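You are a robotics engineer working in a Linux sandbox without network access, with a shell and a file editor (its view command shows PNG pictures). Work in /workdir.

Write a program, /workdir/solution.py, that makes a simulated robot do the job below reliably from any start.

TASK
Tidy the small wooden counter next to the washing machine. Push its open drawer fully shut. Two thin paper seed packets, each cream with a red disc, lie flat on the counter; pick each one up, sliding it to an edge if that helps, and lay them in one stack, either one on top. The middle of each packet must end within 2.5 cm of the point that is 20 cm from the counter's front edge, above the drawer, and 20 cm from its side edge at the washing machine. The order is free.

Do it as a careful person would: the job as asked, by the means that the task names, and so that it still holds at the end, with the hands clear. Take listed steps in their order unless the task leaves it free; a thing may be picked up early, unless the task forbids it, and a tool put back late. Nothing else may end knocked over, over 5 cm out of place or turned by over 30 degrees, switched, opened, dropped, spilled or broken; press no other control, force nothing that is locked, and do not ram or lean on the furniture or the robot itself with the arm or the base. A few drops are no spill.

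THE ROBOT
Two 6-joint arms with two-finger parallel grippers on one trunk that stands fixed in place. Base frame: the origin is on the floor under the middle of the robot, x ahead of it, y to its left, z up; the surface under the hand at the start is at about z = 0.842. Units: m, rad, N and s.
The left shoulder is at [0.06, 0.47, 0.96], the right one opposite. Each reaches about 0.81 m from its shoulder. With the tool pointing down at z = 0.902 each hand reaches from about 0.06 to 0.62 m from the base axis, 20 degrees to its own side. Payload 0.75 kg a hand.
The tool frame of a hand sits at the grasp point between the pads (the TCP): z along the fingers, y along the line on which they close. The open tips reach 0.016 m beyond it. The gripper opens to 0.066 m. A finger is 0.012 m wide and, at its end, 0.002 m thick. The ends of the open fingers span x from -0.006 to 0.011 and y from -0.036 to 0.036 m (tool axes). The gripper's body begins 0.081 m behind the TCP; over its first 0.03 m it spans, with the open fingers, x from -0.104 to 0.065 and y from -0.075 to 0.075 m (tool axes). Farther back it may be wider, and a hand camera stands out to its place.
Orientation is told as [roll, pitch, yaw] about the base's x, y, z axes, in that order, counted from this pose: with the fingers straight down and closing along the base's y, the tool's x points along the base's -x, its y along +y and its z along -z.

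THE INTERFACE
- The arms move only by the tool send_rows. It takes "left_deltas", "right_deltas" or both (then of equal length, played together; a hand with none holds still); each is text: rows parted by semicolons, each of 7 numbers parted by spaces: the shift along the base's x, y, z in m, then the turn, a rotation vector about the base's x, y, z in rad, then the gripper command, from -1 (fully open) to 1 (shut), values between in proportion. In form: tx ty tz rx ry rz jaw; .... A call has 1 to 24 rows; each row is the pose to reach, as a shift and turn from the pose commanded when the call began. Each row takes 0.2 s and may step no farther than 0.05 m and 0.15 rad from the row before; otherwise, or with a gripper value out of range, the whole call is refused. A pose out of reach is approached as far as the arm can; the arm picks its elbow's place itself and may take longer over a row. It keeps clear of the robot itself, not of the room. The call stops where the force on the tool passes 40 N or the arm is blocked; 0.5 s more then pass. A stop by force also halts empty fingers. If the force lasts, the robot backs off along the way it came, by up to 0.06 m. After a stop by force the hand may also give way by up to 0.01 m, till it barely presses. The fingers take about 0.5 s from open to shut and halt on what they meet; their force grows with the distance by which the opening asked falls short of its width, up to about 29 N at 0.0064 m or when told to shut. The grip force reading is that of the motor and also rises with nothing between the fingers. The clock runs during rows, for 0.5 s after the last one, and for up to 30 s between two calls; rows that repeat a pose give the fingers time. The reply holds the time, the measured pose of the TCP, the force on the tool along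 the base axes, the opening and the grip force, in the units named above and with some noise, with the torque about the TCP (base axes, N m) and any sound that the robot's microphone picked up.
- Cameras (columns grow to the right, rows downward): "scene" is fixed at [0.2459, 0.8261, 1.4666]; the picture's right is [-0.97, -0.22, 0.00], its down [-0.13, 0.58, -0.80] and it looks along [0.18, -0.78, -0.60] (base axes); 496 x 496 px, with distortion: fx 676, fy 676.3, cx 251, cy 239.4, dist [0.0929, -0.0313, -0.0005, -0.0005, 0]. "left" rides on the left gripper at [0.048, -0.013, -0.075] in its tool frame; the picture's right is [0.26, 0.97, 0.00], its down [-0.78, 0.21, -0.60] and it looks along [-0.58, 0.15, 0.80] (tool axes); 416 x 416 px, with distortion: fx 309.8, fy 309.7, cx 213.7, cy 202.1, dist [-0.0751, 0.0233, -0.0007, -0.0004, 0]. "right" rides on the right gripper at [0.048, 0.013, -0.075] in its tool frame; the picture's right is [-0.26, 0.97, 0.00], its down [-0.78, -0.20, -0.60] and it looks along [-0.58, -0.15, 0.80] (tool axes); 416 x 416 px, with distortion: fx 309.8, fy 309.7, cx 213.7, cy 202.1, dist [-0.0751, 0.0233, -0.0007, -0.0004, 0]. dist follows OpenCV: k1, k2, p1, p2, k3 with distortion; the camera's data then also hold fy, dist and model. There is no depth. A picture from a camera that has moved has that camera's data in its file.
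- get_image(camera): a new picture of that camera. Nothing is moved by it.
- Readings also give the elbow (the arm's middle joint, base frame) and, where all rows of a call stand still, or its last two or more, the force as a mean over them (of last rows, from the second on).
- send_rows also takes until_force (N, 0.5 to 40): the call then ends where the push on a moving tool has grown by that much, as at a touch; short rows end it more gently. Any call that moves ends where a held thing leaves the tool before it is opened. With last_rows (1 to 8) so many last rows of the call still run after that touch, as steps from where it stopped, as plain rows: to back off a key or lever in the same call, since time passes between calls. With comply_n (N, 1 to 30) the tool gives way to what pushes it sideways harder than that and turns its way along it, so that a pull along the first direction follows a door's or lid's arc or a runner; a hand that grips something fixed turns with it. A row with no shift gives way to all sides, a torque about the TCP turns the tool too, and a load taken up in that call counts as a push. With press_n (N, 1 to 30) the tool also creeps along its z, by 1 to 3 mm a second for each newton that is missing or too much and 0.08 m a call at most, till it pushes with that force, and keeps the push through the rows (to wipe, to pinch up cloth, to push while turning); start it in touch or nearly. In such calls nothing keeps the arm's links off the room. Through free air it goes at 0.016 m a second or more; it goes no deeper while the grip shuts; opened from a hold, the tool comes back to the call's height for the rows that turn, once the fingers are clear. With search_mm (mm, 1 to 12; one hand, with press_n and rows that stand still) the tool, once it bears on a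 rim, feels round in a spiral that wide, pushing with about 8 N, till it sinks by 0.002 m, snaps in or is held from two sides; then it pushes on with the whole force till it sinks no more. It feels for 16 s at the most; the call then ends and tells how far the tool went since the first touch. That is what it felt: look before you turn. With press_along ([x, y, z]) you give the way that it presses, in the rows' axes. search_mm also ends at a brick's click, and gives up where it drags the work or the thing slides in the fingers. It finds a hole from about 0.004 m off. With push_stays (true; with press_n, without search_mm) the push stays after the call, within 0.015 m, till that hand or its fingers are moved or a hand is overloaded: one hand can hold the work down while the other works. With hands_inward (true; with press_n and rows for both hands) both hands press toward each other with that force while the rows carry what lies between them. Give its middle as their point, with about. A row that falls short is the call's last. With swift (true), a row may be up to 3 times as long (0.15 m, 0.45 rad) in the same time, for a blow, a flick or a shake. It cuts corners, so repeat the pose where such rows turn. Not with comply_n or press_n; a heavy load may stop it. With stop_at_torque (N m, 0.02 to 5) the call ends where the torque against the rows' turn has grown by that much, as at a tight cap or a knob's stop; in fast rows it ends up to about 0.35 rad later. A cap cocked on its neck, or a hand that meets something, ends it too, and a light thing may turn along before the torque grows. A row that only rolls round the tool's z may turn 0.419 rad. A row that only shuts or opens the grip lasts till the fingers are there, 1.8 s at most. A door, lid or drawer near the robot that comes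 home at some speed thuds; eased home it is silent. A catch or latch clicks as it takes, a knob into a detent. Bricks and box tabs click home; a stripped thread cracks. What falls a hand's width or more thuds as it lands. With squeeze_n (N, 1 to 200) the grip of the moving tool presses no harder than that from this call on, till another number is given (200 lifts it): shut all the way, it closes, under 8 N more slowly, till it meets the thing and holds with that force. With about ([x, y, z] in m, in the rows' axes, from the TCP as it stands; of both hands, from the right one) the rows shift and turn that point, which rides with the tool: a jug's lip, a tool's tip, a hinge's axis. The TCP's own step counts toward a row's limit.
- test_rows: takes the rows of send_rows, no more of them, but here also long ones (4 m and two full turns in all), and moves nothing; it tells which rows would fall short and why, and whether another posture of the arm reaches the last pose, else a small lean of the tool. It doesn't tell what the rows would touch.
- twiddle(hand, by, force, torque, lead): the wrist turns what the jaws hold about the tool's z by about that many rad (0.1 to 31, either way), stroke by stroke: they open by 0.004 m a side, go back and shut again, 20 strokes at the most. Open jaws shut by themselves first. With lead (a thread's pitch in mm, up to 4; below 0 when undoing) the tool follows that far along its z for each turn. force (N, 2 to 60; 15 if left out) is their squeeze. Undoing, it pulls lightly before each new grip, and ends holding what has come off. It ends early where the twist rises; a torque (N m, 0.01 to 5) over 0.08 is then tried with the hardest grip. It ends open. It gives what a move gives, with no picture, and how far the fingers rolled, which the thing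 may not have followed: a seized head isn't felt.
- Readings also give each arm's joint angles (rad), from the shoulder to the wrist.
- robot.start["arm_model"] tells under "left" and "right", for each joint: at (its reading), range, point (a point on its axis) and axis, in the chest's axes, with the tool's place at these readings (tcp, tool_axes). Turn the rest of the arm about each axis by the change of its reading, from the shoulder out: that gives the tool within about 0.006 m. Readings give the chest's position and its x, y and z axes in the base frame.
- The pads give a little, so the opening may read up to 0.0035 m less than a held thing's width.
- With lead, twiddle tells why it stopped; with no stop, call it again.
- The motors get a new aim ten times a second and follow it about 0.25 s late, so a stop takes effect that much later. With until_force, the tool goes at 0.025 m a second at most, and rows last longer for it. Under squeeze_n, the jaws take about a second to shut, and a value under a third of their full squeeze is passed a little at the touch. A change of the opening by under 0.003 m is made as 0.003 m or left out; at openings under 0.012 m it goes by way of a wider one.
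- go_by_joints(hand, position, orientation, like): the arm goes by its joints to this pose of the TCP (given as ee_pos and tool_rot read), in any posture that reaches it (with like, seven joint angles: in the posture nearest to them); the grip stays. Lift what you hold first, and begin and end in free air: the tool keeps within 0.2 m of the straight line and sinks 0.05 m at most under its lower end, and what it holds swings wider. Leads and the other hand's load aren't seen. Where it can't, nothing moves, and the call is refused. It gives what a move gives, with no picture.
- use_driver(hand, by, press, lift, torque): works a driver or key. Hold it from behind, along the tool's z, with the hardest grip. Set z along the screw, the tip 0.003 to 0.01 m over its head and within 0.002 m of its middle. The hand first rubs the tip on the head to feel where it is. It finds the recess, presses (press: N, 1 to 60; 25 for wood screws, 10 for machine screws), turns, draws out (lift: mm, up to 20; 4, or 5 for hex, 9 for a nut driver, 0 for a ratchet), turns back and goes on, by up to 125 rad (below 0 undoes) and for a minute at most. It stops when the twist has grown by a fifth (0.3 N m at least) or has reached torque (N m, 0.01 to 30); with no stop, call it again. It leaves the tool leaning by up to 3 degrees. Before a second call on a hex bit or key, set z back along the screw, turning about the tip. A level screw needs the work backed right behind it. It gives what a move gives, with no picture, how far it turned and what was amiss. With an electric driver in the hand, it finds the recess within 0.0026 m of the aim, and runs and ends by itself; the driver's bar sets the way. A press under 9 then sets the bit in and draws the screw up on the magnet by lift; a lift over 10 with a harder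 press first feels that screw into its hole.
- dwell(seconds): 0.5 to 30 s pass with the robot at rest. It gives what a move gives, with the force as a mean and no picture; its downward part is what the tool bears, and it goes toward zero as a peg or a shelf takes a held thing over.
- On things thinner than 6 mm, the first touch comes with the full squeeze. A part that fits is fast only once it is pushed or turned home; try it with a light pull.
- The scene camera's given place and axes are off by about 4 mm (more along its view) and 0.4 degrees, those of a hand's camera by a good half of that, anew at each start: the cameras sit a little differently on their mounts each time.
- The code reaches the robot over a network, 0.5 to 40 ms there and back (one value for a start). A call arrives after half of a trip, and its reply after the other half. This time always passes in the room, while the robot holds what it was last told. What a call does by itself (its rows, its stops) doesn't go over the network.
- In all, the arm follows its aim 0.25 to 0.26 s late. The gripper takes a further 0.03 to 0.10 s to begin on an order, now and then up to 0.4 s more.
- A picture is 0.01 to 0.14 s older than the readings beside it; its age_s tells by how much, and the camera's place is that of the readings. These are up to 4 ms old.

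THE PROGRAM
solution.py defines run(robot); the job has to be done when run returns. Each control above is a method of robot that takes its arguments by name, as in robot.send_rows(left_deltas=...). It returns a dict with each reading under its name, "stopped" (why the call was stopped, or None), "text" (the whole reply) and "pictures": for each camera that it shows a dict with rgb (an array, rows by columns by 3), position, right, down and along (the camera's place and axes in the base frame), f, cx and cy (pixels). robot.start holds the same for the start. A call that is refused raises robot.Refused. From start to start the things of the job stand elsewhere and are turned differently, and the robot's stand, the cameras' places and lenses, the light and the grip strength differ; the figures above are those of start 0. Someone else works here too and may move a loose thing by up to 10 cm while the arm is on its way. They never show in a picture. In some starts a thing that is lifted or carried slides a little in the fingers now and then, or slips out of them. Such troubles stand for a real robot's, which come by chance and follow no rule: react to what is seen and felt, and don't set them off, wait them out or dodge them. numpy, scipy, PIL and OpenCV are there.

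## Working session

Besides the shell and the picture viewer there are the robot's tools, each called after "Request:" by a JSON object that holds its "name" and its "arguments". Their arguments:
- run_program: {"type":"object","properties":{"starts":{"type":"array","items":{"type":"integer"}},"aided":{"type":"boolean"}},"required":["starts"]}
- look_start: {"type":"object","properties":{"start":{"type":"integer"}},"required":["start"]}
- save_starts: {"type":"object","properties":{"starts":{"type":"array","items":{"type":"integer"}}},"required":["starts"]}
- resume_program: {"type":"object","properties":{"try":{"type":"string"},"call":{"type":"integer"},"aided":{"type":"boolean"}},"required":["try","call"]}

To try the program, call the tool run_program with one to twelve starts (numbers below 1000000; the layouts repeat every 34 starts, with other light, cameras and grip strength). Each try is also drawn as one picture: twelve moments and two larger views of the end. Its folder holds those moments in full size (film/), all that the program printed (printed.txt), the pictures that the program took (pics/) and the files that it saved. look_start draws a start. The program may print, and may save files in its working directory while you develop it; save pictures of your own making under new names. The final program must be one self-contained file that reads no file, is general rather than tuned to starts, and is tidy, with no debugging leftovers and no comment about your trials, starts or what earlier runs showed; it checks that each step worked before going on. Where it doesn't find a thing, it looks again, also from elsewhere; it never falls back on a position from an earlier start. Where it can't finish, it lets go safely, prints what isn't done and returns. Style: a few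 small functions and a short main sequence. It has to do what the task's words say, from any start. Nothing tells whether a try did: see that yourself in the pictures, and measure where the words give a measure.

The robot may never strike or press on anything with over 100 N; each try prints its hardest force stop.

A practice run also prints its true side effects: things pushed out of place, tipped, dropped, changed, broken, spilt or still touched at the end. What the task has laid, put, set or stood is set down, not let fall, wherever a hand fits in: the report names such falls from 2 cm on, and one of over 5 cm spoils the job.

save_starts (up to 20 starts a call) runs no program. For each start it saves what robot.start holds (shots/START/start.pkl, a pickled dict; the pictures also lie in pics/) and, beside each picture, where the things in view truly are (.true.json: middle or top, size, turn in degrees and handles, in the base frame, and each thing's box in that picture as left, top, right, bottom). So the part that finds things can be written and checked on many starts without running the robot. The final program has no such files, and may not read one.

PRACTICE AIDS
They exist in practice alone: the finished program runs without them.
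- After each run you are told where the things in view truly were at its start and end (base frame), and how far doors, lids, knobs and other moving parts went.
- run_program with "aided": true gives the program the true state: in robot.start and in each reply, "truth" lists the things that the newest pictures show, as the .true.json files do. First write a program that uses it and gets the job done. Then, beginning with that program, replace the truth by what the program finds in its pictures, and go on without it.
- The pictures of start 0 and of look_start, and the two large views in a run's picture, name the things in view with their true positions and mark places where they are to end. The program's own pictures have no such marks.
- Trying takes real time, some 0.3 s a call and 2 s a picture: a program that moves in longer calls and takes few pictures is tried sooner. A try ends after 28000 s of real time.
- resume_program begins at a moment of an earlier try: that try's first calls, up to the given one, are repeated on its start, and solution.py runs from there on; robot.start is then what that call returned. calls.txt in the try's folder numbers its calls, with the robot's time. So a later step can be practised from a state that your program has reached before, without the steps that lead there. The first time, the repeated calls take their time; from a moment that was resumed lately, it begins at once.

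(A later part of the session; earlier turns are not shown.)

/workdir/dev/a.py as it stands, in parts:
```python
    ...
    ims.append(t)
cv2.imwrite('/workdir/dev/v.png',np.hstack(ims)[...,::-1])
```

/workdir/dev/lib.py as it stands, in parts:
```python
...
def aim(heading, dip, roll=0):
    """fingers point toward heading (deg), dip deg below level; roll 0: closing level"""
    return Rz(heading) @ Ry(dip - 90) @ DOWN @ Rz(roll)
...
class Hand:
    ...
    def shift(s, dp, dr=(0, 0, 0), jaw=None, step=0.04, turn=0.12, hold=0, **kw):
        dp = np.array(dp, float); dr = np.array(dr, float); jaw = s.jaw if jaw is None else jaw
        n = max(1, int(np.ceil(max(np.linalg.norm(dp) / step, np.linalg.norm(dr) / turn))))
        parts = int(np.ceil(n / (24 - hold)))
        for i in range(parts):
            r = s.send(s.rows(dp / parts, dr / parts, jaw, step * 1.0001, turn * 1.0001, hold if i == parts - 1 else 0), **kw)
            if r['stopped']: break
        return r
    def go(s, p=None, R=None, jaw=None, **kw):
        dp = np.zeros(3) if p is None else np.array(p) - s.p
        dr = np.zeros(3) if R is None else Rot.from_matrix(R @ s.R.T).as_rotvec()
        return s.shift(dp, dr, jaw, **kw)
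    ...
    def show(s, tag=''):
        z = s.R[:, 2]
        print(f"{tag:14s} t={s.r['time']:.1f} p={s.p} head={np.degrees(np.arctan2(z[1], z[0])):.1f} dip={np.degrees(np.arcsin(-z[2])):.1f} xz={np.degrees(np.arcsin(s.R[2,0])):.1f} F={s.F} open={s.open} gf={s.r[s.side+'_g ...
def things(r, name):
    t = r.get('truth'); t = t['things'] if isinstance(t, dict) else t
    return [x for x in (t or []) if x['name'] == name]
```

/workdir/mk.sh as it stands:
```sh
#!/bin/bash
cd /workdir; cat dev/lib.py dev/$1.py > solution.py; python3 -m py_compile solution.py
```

View /workdir/runs/004_start0/film.png

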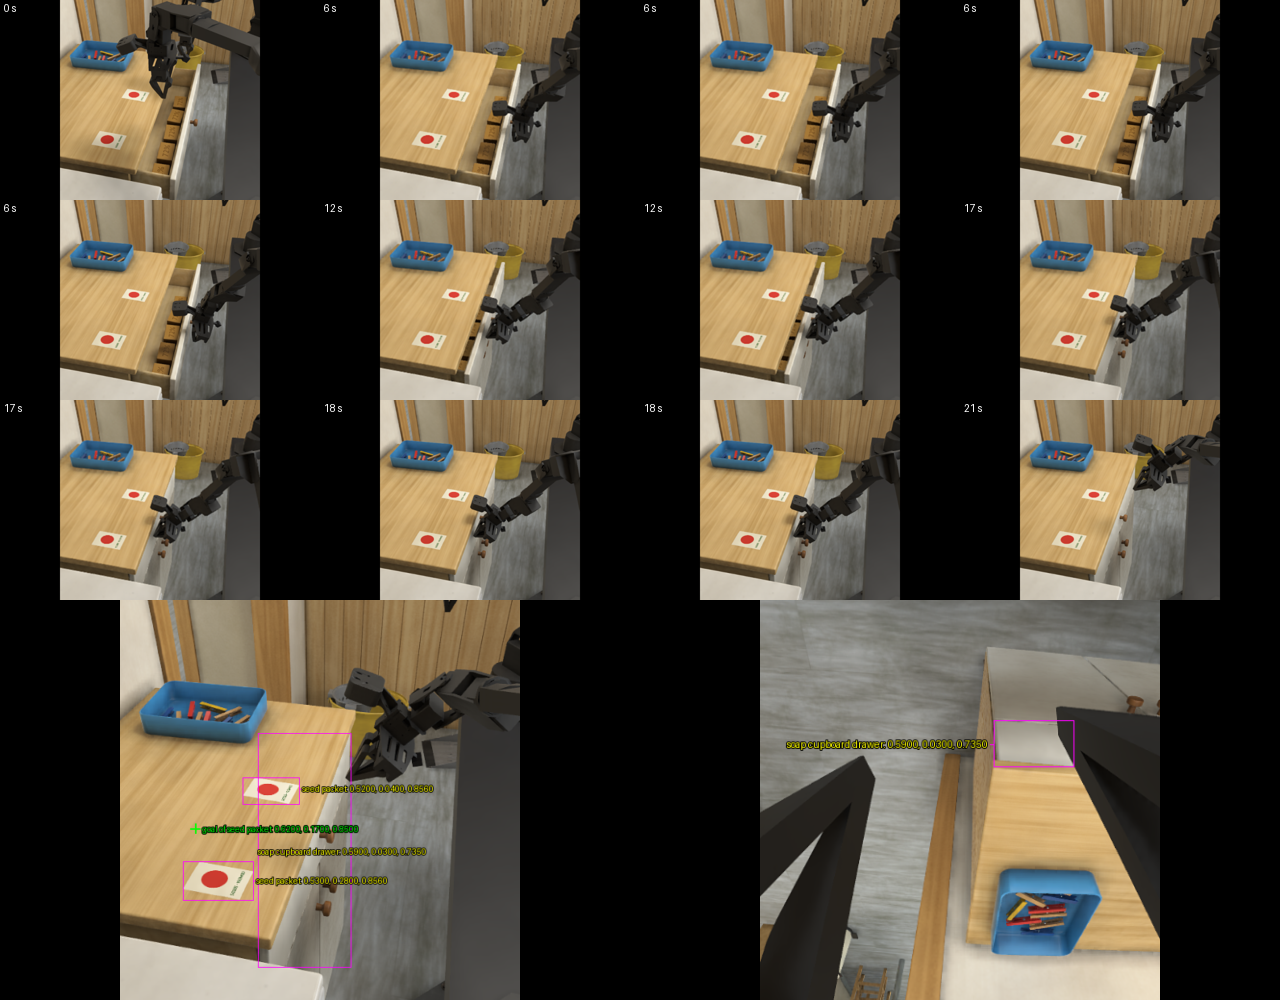

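```bash
cd /workdir; grep -o "'chest axes'.*" runs/004_start0/printed.txt | cut -c1-200; tail -3 runs/004_start0/calls.txt; cat >> dev/lib.py <<'E'
def packets(robot, cam='scene'):
    r = robot.get_image(camera=cam)
    ps = things(r, 'seed packet')
    for p in ps: print('   packet', p['centre'], p['own_corners'], p.get('lies_open'))
    return ps
def extra(h): print('     ', [l for l in h.r['text'].split('\n') if not l.startswith(('left','right','chest','time'))])
E
cat > dev/e2.py <<'E'
def run(robot):
    L = Hand(robot, 'left')
    ps = packets(robot); c = np.array(max(ps, key=lambda p: p['centre'][1])['centre'])
    R = aim(-10, 75)
    L.go(c + [0.015, 0, 0.09], R, jaw=1); L.show('above')
    robot.get_image(camera='left')
    L.go(c + [0.015, 0, 0.04], R); L.show('above')
    L.shift([0, 0, -0.04], step=0.002, until_force=3); L.show('touch'); extra(L)
    robot.get_image(camera='left'); packets(robot)
    L.shift([-0.04, 0, 0], step=0.005, press_n=4, press_along=[0, 0, -1]); L.show('slide'); extra(L)
    packets(robot)
    L.shift([-0.06, 0, 0], step=0.005, press_n=4, press_along=[0, 0, -1]); L.show('slide'); extra(L)
    robot.get_image(camera='left'); packets(robot)
    L.shift([0, 0, 0.04], step=0.01); L.show('up')
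    robot.get_image(camera='left'); packets(robot)
E
./mk.sh e2
```

```text
'chest axes', 'truth', 'pictures'] [] 3.242946147918701
38 18.0 s get_image
39 19.0 s send_rows
40 20.5 s send_rows
```

Request:
{"name": "resume_program", "arguments": {"try": "004_start0", "call": 40, "aided": true}}

```text
start 0: the program ran to its end; ended at 34 s after 15 calls; force stops 2, the hardest at 57 N; side effects: none; picture: runs/005_start0/film.png
truly, at the start (base frame, m): soap cupboard drawer middle [0.47, 0.03, 0.735], slid to 0.12 (shut 0.0, open 0.336); seed packet middle [0.53, 0.28, 0.856], its own corners [[0.575, 0.249, 0.855], [0.576, 0.309, 0.855], [0.486, 0.311, 0.855], [0.485, 0.251, 0.855]], 100% lying open; folding top top [0.65, 0.03, 0.855], turned -90.0 degrees; seed packet middle [0.52, 0.04, 0.856], its own corners [[0.563, 0.008, 0.855], [0.567, 0.067, 0.855], [0.477, 0.072, 0.855], [0.473, 0.013, 0.855]], 100% lying open; laundry soap bar middle [0.371, -0.009, 0.724], turned -94.0 degrees; laundry soap bar middle [0.37, -0.105, 0.724], turned -86.0 degrees; laundry soap bar middle [0.369, 0.087, 0.724], turned -86.0 degrees; laundry soap bar middle [0.371, 0.281, 0.724], turned -88.0 degrees; laundry soap bar middle [0.371, 0.183, 0.724], turned -88.0 degrees; second peg jaw middle [0.657, -0.168, 0.869], turned to -0.0 degrees (shut 0.0, open 9.0); washing machine start button middle [0.334, 0.445, 0.76], slid to -0.0 (shut 0.0, open 0.002); third peg jaw middle [0.689, -0.147, 0.869], turned to -0.0 degrees (shut 0.0, open 9.0); seventh peg jaw middle [0.696, -0.2, 0.869], turned to -0.0 degrees (shut 0.0, open 9.0); wooden clothes peg middle [0.695, -0.202, 0.862], turned 57.0 degrees; sixth peg jaw middle [0.731, -0.16, 0.869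], turned to -0.0 degrees (shut 0.0, open 9.0); red clothes peg middle [0.731, -0.163, 0.862], turned 104.0 degrees
truly, at the end (base frame, m): soap cupboard drawer middle [0.59, 0.03, 0.735], slid to -0.0 (shut 0.0, open 0.336); seed packet middle [0.426, 0.282, 0.855], its own corners [[0.471, 0.252, 0.855], [0.471, 0.312, 0.855], [0.381, 0.313, 0.85], [0.381, 0.253, 0.85]], 100% lying open; folding top top [0.65, 0.03, 0.855], turned -90.0 degrees; seed packet middle [0.52, 0.04, 0.856], its own corners [[0.563, 0.008, 0.855], [0.567, 0.067, 0.855], [0.477, 0.072, 0.855], [0.473, 0.013, 0.855]], 100% lying open
truly, parts that move: soap cupboard drawer slides from 0 (shut) to 336 (open) mm: 120 at the start, -0 to 120 on the way, -0 at the end; second peg jaw turns from 0 (shut) to 9 (open) degrees: -0 at the start, -0 to -0 on the way, -0 at the end; washing machine start button slides from 0 (shut) to 2 (open) mm: -0 at the start, -0 to -0 on the way, -0 at the end; third peg jaw turns from 0 (shut) to 9 (open) degrees: -0 at the start, -0 to -0 on the way, -0 at the end; seventh peg jaw turns from 0 (shut) to 9 (open) degrees: -0 at the start, -0 to -0 on the way, -0 at the end; sixth peg jaw turns from 0 (shut) to 9 (open) degrees: -0 at the start, -0 to -0 on the way, -0 at the end
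13, 0.855]] 1.0
above          t=22.3 p=[0.5409 0.279  0.9608] head=-14.5 dip=74.4 xz=-15.5 F=[-16.1   6.4  -3.4] open=0.0 gf=0.1 q=[ 0.393  0.396  1.377 -0.044  1.1    0.255] stop=None
above          t=23.3 p=[0.5476 0.2794 0.8992] head=-12.2 dip=74.9 xz=-15.1 F=[ 2.9 -0.1  5.5] open=0.0 gf=0.0 q=[ 0.391  0.482  1.45  -0.056  0.951  0.241] stop=None
touch          t=27.0 p=[0.5484 0.2784 0.872 ] head=-12.2 dip=74.8 xz=-15.2 F=[-2.6  0.9 -0.4] open=0.0 gf=0.0 q=[ 0.391  0.52   1.484 -0.061  0.878  0.244] stop=stopped in row 16 (left hand): the force on the tool changed by as much as was asked; the commanded pose now lies on the row's line, as far along as the tool got
      ['stops so far: 2, the hardest at 57 N', "stopped in row 16 (left hand): the force on the tool changed by as much as was asked; the commanded pose now lies on the row's line, as far along as the tool got"]
   packet [0.53, 0.28, 0.855] [[0.575, 0.249, 0.855], [0.576, 0.309, 0.855], [0.486, 0.311, 0.855], [0.485, 0.251, 0.855]] 1.0
   packet [0.52, 0.04, 0.856] [[0.563, 0.008, 0.855], [0.567, 0.067, 0.855], [0.477, 0.072, 0.855], [0.473, 0.013, 0.855]] 1.0
slide          t=29.3 p=[0.5148 0.28   0.8721] head=-11.8 dip=73.9 xz=-16.1 F=[15.9 -4.6 10. ] open=0.0 gf=0.0 q=[ 0.419  0.419  1.66  -0.082  0.791  0.293] stop=None
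      ['stops so far: 2, the hardest at 57 N']
   packet [0.497, 0.281, 0.855] [[0.541, 0.25, 0.855], [0.542, 0.31, 0.855], [0.452, 0.312, 0.855], [0.451, 0.252, 0.855]] 1.0
   packet [0.52, 0.04, 0.856] [[0.563, 0.008, 0.855], [0.567, 0.067, 0.855], [0.477, 0.072, 0.855], [0.473, 0.013, 0.855]] 1.0
slide          t=32.2 p=[0.4549 0.2791 0.8727] head=-12.1 dip=73.7 xz=-16.3 F=[14.1 -5.  10.4] open=0.0 gf=0.1 q=[ 0.485  0.267  1.902 -0.117  0.702  0.387] stop=None
      ['stops so far: 2, the hardest at 57 N']
   packet [0.436, 0.28, 0.855] [[0.481, 0.249, 0.855], [0.482, 0.309, 0.855], [0.392, 0.311, 0.852], [0.391, 0.251, 0.853]] 1.0
   packet [0.52, 0.04, 0.856] [[0.563, 0.008, 0.855], [0.567, 0.067, 0.855], [0.477, 0.072, 0.855], [0.473, 0.013, 0.855]] 1.0
up             t=33.6 p=[0.4449 0.2826 0.8907] head=-8.4 dip=76.9 xz=-13.1 F=[-0.6  0.5 -9.2] open=0.0 gf=0.0 q=[ 0.489  0.232  1.873 -0.105  0.822  0.374] stop=None
   packet [0.426, 0.282, 0.855] [[0.471, 0.252, 0.855], [0.471, 0.312, 0.855], [0.381, 0.313, 0.85], [0.381, 0.253, 0.85]] 1.0
   packet [0.52, 0.04, 0.856] [[0.563, 0.008, 0.855], [0.567, 0.067, 0.855], [0.477, 0.072, 0.855], [0.473, 0.013, 0.855]] 1.0
```

```bash
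cd /workdir; cat > dev/mont.py <<'E'
import sys,glob,cv2,numpy as np,os
# usage: mont.py dir pattern [cols] [size] [first] [last]
d=sys.argv[1]; pat=sys.argv[2]; cols=int(sys.argv[3]) if len(sys.argv)>3 else 4; sz=int(sys.argv[4]) if len(sys.argv)>4 else 416
fs=sorted(glob.glob(f'/workdir/runs/{d}*/pics/{pat}.png'))
a=int(sys.argv[5]) if len(sys.argv)>5 else 0; b=int(sys.argv[6]) if len(sys.argv)>6 else len(fs)
fs=fs[a:b]; ims=[]
for f in fs:
    im=cv2.resize(cv2.imread(f),(sz,sz),interpolation=cv2.INTER_AREA); cv2.putText(im,f.split('/')[-3][:3]+' '+os.path.basename(f)[:-4],(2,12),0,0.45,(0,255,0)); ims.append(im)
while len(ims)%cols: ims.append(np.zeros_like(ims[0]))
cv2.imwrite('/workdir/dev/v.png',np.vstack([np.hstack(ims[i:i+cols]) for i in range(0,len(ims),cols)])); print([os.path.basename(f) for f in fs])
E
python3 dev/mont.py 005 '*left' 4 416 -4
```

```text
['047_left.png', '051_left.png', '056_left.png', '059_left.png']
```

View /workdir/dev/v.png

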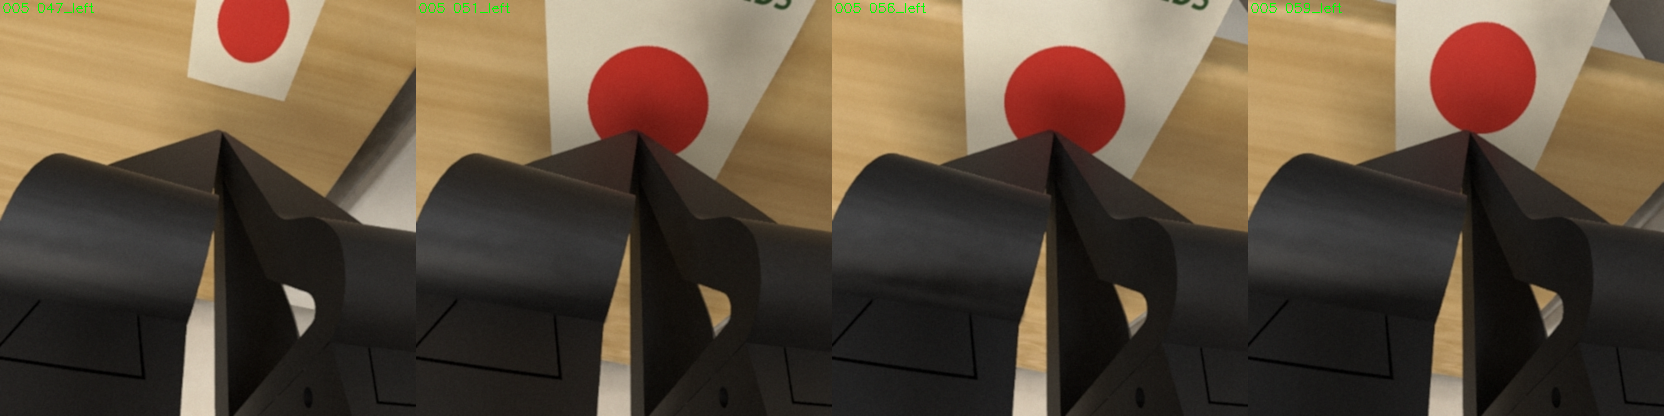

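```bash
cd /workdir; tail -2 runs/005_start0/calls.txt; cat > dev/e3.py <<'E'
def run(robot):
    L = Hand(robot, 'left')
    ps = packets(robot); c = np.array(max(ps, key=lambda p: p['centre'][1])['centre'])
    L.go([0.42, c[1], 0.96]); 
    R = aim(-15, 15, 90)
    L.go([0.36, c[1]+0.01, 0.93], aim(-15, 45, 90), jaw=-0.3); L.show('turned')
    L.go([0.35, c[1]+0.012, 0.857], R); L.show('pre')
    L.go([0.35, c[1]+0.012, 0.857], R); L.show('pre')
    robot.get_image(camera='left'); packets(robot)
    L.go([0.392, c[1], 0.857], R, step=0.01); L.show('in')
    robot.get_image(camera='left'); packets(robot)
    L.shift([0,0,0], jaw=1, hold=4); L.show('shut'); extra(L)
    robot.get_image(camera='left'); packets(robot)
    L.go([0.40, c[1], 0.91], aim(-15, 45, 90), step=0.01, turn=0.06); L.show('lift'); extra(L)
    robot.get_image(camera='left'); packets(robot)
    L.go([0.59, 0.178, 0.93], aim(-15, 45, 90), step=0.02); L.show('carry'); extra(L)
    robot.get_image(camera='left'); packets(robot)
    for z in (0.90, 0.885, 0.875):
        L.go([0.59, 0.178, z], aim(-15, 45, 90), step=0.005); L.show('lower'); extra(L)
        robot.get_image(camera='left'); packets(robot)
    L.shift([0,0,0], jaw=0.6, hold=3); L.show('open'); extra(L)
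    robot.get_image(camera='left'); packets(robot)
    L.shift([-0.04,0.01,0.01], step=0.005); L.show('back'); extra(L)
    robot.get_image(camera='left'); packets(robot)
E
./mk.sh e3
```

```text
54 33.7 s get_image
55 33.7 s get_image
```

Request:
{"name": "resume_program", "arguments": {"try": "005_start0", "call": 55, "aided": true}}

```text
start 0: the program ran to its end; ended at 59 s after 34 calls; force stops 0; side effects: none; picture: runs/006_start0/film.png
truly, at the start (base frame, m): soap cupboard drawer middle [0.47, 0.03, 0.735], slid to 0.12 (shut 0.0, open 0.336); seed packet middle [0.53, 0.28, 0.856], its own corners [[0.575, 0.249, 0.855], [0.576, 0.309, 0.855], [0.486, 0.311, 0.855], [0.485, 0.251, 0.855]], 100% lying open; folding top top [0.65, 0.03, 0.855], turned -90.0 degrees; seed packet middle [0.52, 0.04, 0.856], its own corners [[0.563, 0.008, 0.855], [0.567, 0.067, 0.855], [0.477, 0.072, 0.855], [0.473, 0.013, 0.855]], 100% lying open; laundry soap bar middle [0.371, -0.009, 0.724], turned -94.0 degrees; laundry soap bar middle [0.37, -0.105, 0.724], turned -86.0 degrees; laundry soap bar middle [0.369, 0.087, 0.724], turned -86.0 degrees; laundry soap bar middle [0.371, 0.281, 0.724], turned -88.0 degrees; laundry soap bar middle [0.371, 0.183, 0.724], turned -88.0 degrees; second peg jaw middle [0.657, -0.168, 0.869], turned to -0.0 degrees (shut 0.0, open 9.0); washing machine start button middle [0.334, 0.445, 0.76], slid to -0.0 (shut 0.0, open 0.002); third peg jaw middle [0.689, -0.147, 0.869], turned to -0.0 degrees (shut 0.0, open 9.0); seventh peg jaw middle [0.696, -0.2, 0.869], turned to -0.0 degrees (shut 0.0, open 9.0); wooden clothes peg middle [0.695, -0.202, 0.862], turned 57.0 degrees; sixth peg jaw middle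 [0.731, -0.16, 0.869], turned to -0.0 degrees (shut 0.0, open 9.0); red clothes peg middle [0.731, -0.163, 0.862], turned 104.0 degrees
truly, at the end (base frame, m): soap cupboard drawer middle [0.59, 0.03, 0.735], slid to -0.0 (shut 0.0, open 0.336); seed packet middle [0.626, 0.155, 0.856], its own corners [[0.668, 0.121, 0.855], [0.674, 0.181, 0.855], [0.585, 0.189, 0.861], [0.579, 0.13, 0.858]], 100% lying open; folding top top [0.65, 0.03, 0.855], turned -90.0 degrees; seed packet middle [0.52, 0.04, 0.856], its own corners [[0.563, 0.008, 0.855], [0.567, 0.067, 0.855], [0.477, 0.072, 0.855], [0.473, 0.013, 0.855]], 100% lying open; third peg jaw middle [0.689, -0.147, 0.869], turned to -0.0 degrees (shut 0.0, open 9.0); blue clothes peg middle [0.689, -0.149, 0.862], turned 79.0 degrees; second peg jaw middle [0.657, -0.168, 0.869], turned to -0.0 degrees (shut 0.0, open 9.0); sixth peg jaw middle [0.731, -0.16, 0.869], turned to -0.0 degrees (shut 0.0, open 9.0); red clothes peg middle [0.731, -0.163, 0.862], turned 104.0 degrees; ninth peg jaw middle [0.748, -0.158, 0.869], turned to -0.0 degrees (shut 0.0, open 9.0); peg basket middle [0.736, -0.18, 0.88], turned -87.0 degrees; seventh peg jaw middle [0.696, -0.2, 0.869], turned to -0.0 degrees (shut 0.0, open 9.0); wooden clothes peg middle [0.695, -0.202, 0.862], turned 57.0 degrees; fourth peg jaw middle [0.791, -0.151, 0.869], turned to -0.0 degrees (shut 0.0, open 9.0); wooden clothes peg middle [0.79, -0.149, 0.862], turned -66.0 degrees; eighth peg jaw middle [0.826, -0.157, 0.869], turned to -0.0 degrees (shut 0.0, open 9.0)
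truly, parts that move: soap cupboard drawer slides from 0 (shut) to 336 (open) mm: 120 at the start, -0 to 120 on the way, -0 at the end; second peg jaw turns from 0 (shut) to 9 (open) degrees: -0 at the start, -0 to -0 on the way, -0 at the end; washing machine start button slides from 0 (shut) to 2 (open) mm: -0 at the start, -0 to -0 on the way, -0 at the end; third peg jaw turns from 0 (shut) to 9 (open) degrees: -0 at the start, -0 to -0 on the way, -0 at the end; seventh peg jaw turns from 0 (shut) to 9 (open) degrees: -0 at the start, -0 to -0 on the way, -0 at the end; sixth peg jaw turns from 0 (shut) to 9 (open) degrees: -0 at the start, -0 to -0 on the way, -0 at the end; ninth peg jaw turns from 0 (shut) to 9 (open) degrees: -0 at the start, -0 to -0 on the way, -0 at the end; fourth peg jaw turns from 0 (shut) to 9 (open) degrees: -0 at the start, -0 to -0 on the way, -0 at the end
, 0.933]] 0.77
   packet [0.52, 0.04, 0.856] [[0.563, 0.008, 0.855], [0.567, 0.067, 0.855], [0.477, 0.072, 0.855], [0.473, 0.013, 0.855]] 1.0
lower          t=51.9 p=[0.5942 0.1776 0.9058] head=-15.0 dip=44.5 xz=-0.3 F=[ 2.9 -2.5  5.5] open=0.0012 gf=28.8 q=[ 0.572  0.545  1.511 -0.63   0.384 -0.749] stop=None
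      ['stops so far: 2, the hardest at 57 N']
   packet [0.624, 0.157, 0.88] [[0.659, 0.125, 0.855], [0.664, 0.184, 0.856], [0.591, 0.189, 0.909], [0.583, 0.13, 0.903]] 0.89
   packet [0.52, 0.04, 0.856] [[0.563, 0.008, 0.855], [0.567, 0.067, 0.855], [0.477, 0.072, 0.855], [0.473, 0.013, 0.855]] 1.0
lower          t=53.5 p=[0.5905 0.1792 0.8845] head=-14.9 dip=44.9 xz=0.0 F=[ 1.7 -2.4  6.4] open=0.0012 gf=29.1 q=[ 0.574  0.571  1.543 -0.705  0.346 -0.668] stop=None
      ['stops so far: 2, the hardest at 57 N']
   packet [0.622, 0.159, 0.865] [[0.663, 0.125, 0.855], [0.668, 0.185, 0.855], [0.587, 0.191, 0.887], [0.579, 0.132, 0.881]] 0.99
   packet [0.52, 0.04, 0.856] [[0.563, 0.008, 0.855], [0.567, 0.067, 0.855], [0.477, 0.072, 0.855], [0.473, 0.013, 0.855]] 1.0
lower          t=54.5 p=[0.5893 0.1775 0.875 ] head=-14.8 dip=45.0 xz=-0.0 F=[ 2.5 -1.3  5.6] open=0.0012 gf=28.6 q=[ 0.578  0.586  1.55  -0.757  0.332 -0.613] stop=None
      ['stops so far: 2, the hardest at 57 N']
   packet [0.622, 0.157, 0.859] [[0.663, 0.123, 0.855], [0.668, 0.183, 0.855], [0.586, 0.189, 0.877], [0.577, 0.13, 0.87]] 1.0
   packet [0.52, 0.04, 0.856] [[0.563, 0.008, 0.855], [0.567, 0.067, 0.855], [0.477, 0.072, 0.855], [0.473, 0.013, 0.855]] 1.0
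open           t=56.1 p=[0.5885 0.1767 0.8736] head=-15.2 dip=45.2 xz=-0.0 F=[ 2.8 -1.1  5. ] open=0.0132 gf=0.0 q=[ 0.578  0.588  1.55  -0.74   0.328 -0.634] stop=None
      ['stops so far: 2, the hardest at 57 N']
   packet [0.626, 0.155, 0.857] [[0.668, 0.121, 0.855], [0.674, 0.181, 0.855], [0.586, 0.189, 0.867], [0.579, 0.129, 0.862]] 1.0
   packet [0.52, 0.04, 0.856] [[0.563, 0.008, 0.855], [0.567, 0.067, 0.855], [0.477, 0.072, 0.855], [0.473, 0.013, 0.855]] 1.0
back           t=58.5 p=[0.5509 0.1893 0.8732] head=-14.7 dip=46.0 xz=0.5 F=[14.5 -7.8 -2.2] open=0.0124 gf=0.0 q=[ 0.602  0.489  1.726 -0.909  0.304 -0.443] stop=None
      ['stops so far: 2, the hardest at 57 N']
   packet [0.626, 0.155, 0.856] [[0.668, 0.121, 0.855], [0.674, 0.181, 0.855], [0.585, 0.189, 0.861], [0.579, 0.13, 0.858]] 1.0
   packet [0.52, 0.04, 0.856] [[0.563, 0.008, 0.855], [0.567, 0.067, 0.855], [0.477, 0.072, 0.855], [0.473, 0.013, 0.855]] 1.0
```

```bash
cd /workdir; grep -v -e '0.52, 0.04' -e 'stops so far' runs/006_start0/printed.txt | head -14; python3 dev/mont.py 006 '*left' 5 330 -10; cp dev/v.png dev/v1.png;  python3 dev/mont.py 006 '*scene' 5 330 -10; python3 -c "
import cv2,numpy as np
cv2.imwrite('/workdir/dev/v.png',np.vstack([cv2.imread('/workdir/dev/v1.png'),cv2.imread('/workdir/dev/v.png')]))"
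```

```text
   packet [0.426, 0.282, 0.855] [[0.471, 0.252, 0.855], [0.471, 0.312, 0.855], [0.381, 0.313, 0.85], [0.381, 0.253, 0.85]] 1.0
turned         t=38.2 p=[0.363  0.2889 0.9392] head=-17.3 dip=47.4 xz=-1.3 F=[10.2 -7.6 -1.3] open=0.0424 gf=0.0 q=[ 0.682 -0.25   2.461 -0.869  0.339 -0.41 ] stop=None
pre            t=40.1 p=[0.3515 0.2927 0.8655] head=-15.5 dip=13.7 xz=-0.1 F=[ 4.4 -4.7  6.8] open=0.0424 gf=0.1 q=[ 0.878  0.403  2.768 -2.536  1.356  1.588] stop=None
pre            t=40.8 p=[0.3487 0.2935 0.8572] head=-15.2 dip=14.9 xz=0.2 F=[ 2.1 -0.5  7.4] open=0.0424 gf=0.0 q=[ 0.887  0.428  2.768 -2.527  1.356  1.599] stop=None
   packet [0.426, 0.282, 0.855] [[0.471, 0.252, 0.855], [0.471, 0.312, 0.855], [0.381, 0.313, 0.85], [0.381, 0.253, 0.85]] 1.0
in             t=42.4 p=[0.3886 0.2848 0.8526] head=-14.6 dip=15.7 xz=0.2 F=[-6.4  3.5  0.5] open=0.0424 gf=0.1 q=[ 0.764  0.438  2.649 -2.625  1.25   1.538] stop=None
   packet [0.426, 0.282, 0.855] [[0.471, 0.252, 0.855], [0.471, 0.312, 0.855], [0.381, 0.313, 0.85], [0.381, 0.253, 0.85]] 1.0
shut           t=44.2 p=[0.3892 0.2856 0.8522] head=-14.7 dip=15.9 xz=0.2 F=[-3.   4.6  0.6] open=0.0012 gf=29.3 q=[ 0.757  0.438  2.649 -2.632  1.246  1.538] stop=None
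   packet [0.417, 0.281, 0.859] [[0.446, 0.25, 0.89], [0.445, 0.31, 0.892], [0.384, 0.312, 0.846], [0.381, 0.253, 0.835]] 0.75
lift           t=46.7 p=[0.3975 0.2828 0.9007] head=-14.1 dip=46.0 xz=1.1 F=[-1.5 -2.  -6.1] open=0.0012 gf=29.2 q=[ 0.648 -0.038  2.421 -1.461  0.278  0.155] stop=None
   packet [0.422, 0.262, 0.873] [[0.461, 0.229, 0.855], [0.465, 0.289, 0.855], [0.389, 0.293, 0.9], [0.38, 0.234, 0.892]] 0.94
carry          t=49.7 p=[0.5908 0.1755 0.9365] head=-15.7 dip=44.0 xz=-1.0 F=[-14.    9.3   0. ] open=0.0012 gf=28.7 q=[ 0.578  0.49   1.496 -0.541  0.431 -0.834] stop=None
   packet [0.617, 0.155, 0.907] [[0.642, 0.125, 0.87], [0.654, 0.182, 0.879], [0.588, 0.186, 0.94], [0.579, 0.127, 0.933]] 0.77
lower          t=51.9 p=[0.5942 0.1776 0.9058] head=-15.0 dip=44.5 xz=-0.3 F=[ 2.9 -2.5  5.5] open=0.0012 gf=28.8 q=[ 0.572  0.545  1.511 -0.63   0.384 -0.749] stop=None
['070_left.png', '073_left.png', '076_left.png', '079_left.png', '082_left.png', '085_left.png', '088_left.png', '091_left.png', '094_left.png', '097_left.png']
['071_scene.png', '074_scene.png', '077_scene.png', '080_scene.png', '083_scene.png', '086_scene.png', '089_scene.png', '092_scene.png', '095_scene.png', '098_scene.png']
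```

View /workdir/dev/v.png

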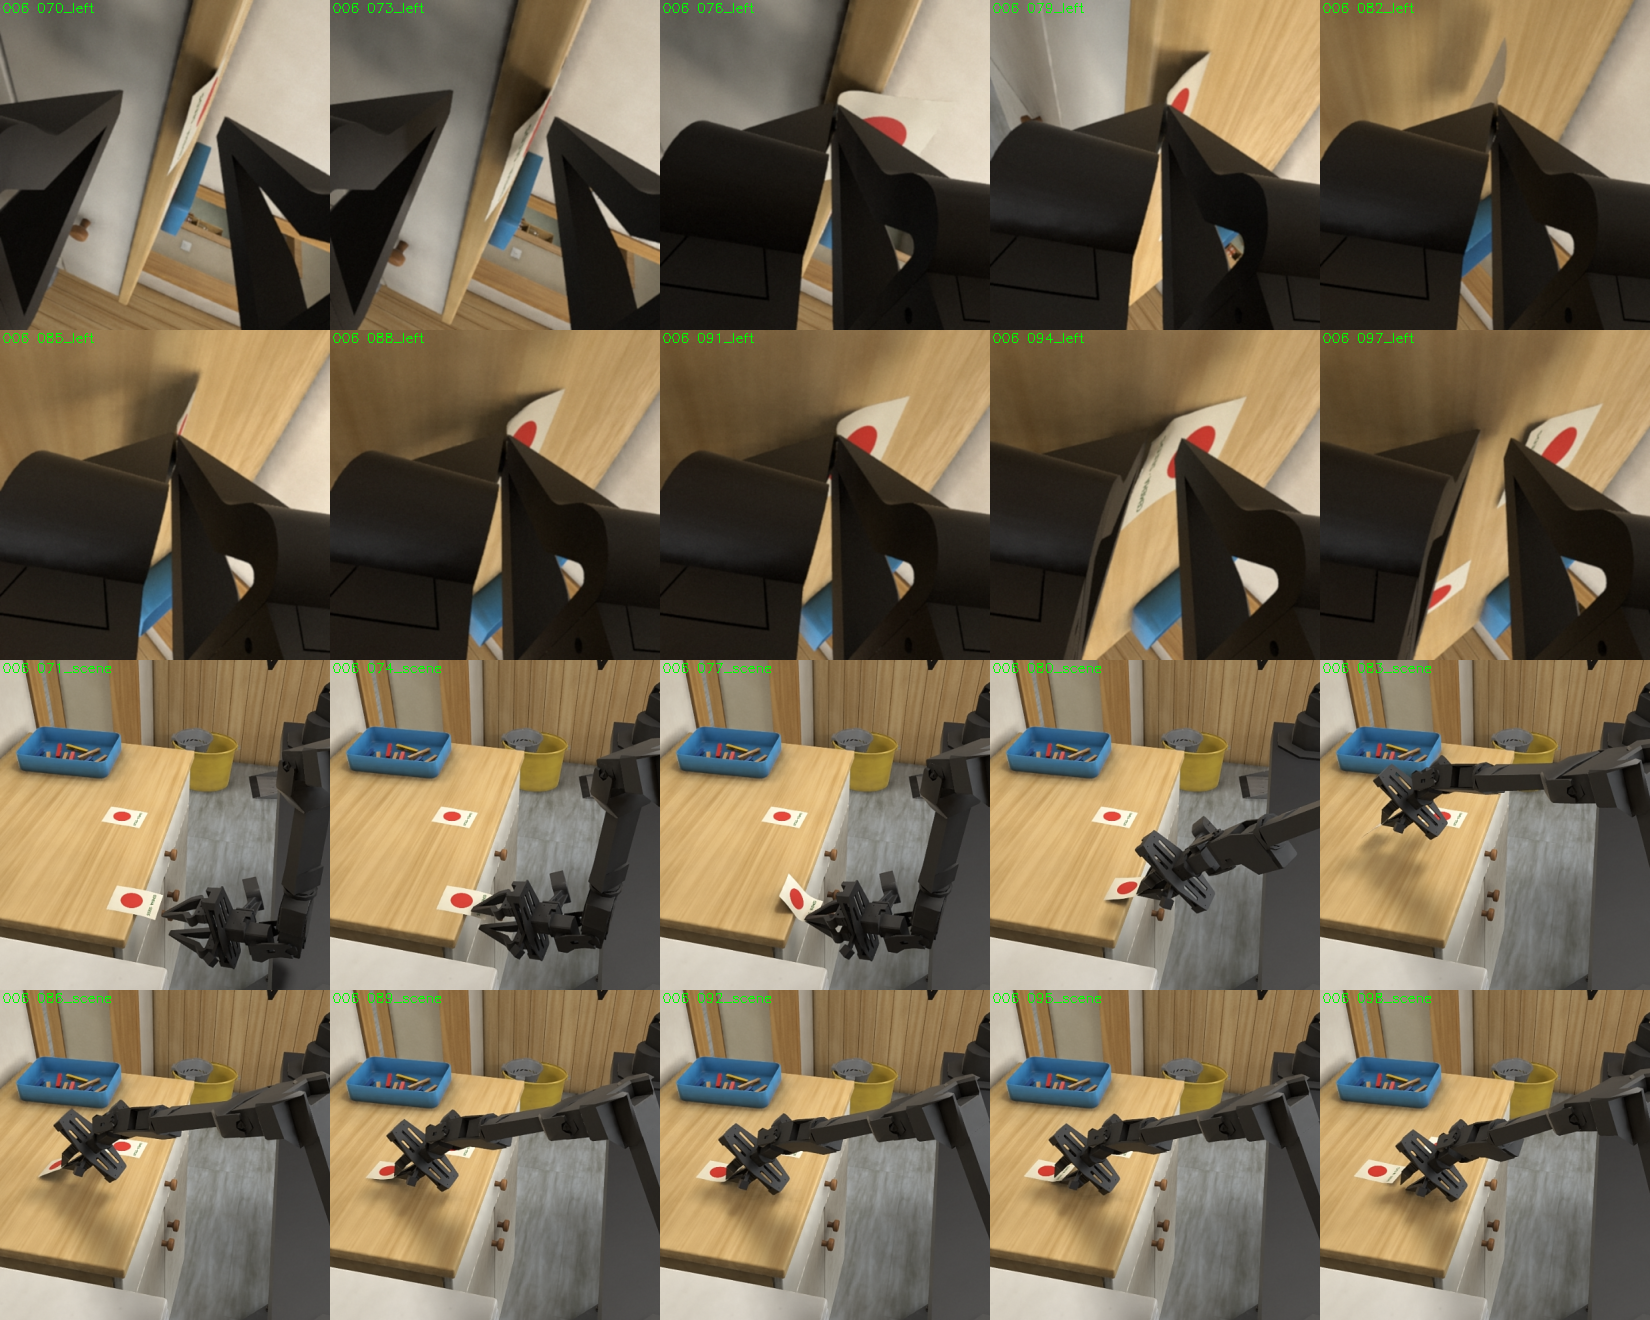

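```bash
cd /workdir; cat >> dev/lib.py <<'E'
def settle(h, p, R, tol=0.002, n=4, **kw):
    for i in range(n):
        h.go(p, R, **kw)
        if np.linalg.norm(h.p - p) < tol: break
    return i + 1
DATA = []
def snap(robot, h, tag, cam=None):
    cam = cam or h.side
    r = robot.get_image(camera=cam)
    DATA.append(dict(tag=tag, pic=r['pictures'][cam], p=h.p, R=h.R, q=h.q, truth=r.get('truth')))
    return r
def dump(): pickle.dump(DATA, open('data.pkl', 'wb'))
E
cat > dev/e4.py <<'E'
def run(robot):
    L = Hand(robot, 'left'); Rr = Hand(robot, 'right')
    Rr.go([0.15, -0.2, 1.0], aim(70, 90))
    L.go([0.15, 0.2, 1.0], aim(-70, 90)); L.show('park')
    r = snap(robot, L, 'park', 'scene')
    ps = sorted(things(r, 'seed packet'), key=lambda p: -p['centre'][1])
    c1, c2 = [np.array(p['centre']) for p in ps]
    L.go([0.35, 0.2, 1.0], aim(-30, 75))
    for tag, c, off, R in [('press1', c1, [0.03, 0, 0.07], aim(-25, 75)), ('press1b', c1, [0.03, 0, 0.045], aim(-25, 75)),
                           ('press2', c2, [0.02, 0, 0.07], aim(-40, 60)), ('press2b', c2, [0.02, 0, 0.045], aim(-40, 60)),
                           ('lay2', c2, [-0.03, 0, 0.09], aim(0, 45, 90)),
                           ('lay1', c1, [-0.03, 0, 0.09], aim(0, 45, 90)), ('lay1b', c1, [-0.03, 0, 0.06], aim(0, 45, 90)),
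                           ('grasp1', c1, [-0.05, 0, 0.08], aim(0, 25, 90)), ('grasp1b', c1, [-0.06, 0, 0.06], aim(0, 25, 90)),
                           ('grasp2', c2, [-0.06, 0, 0.08], aim(0, 25, 90))]:
        if tag == 'lay2': L.shift([-0.03, 0.05, 0.08])
        n = settle(L, c + off, R); L.show(tag + str(n)); snap(robot, L, tag)
    dump()
E
./mk.sh e4
```

```text
(no output)
```

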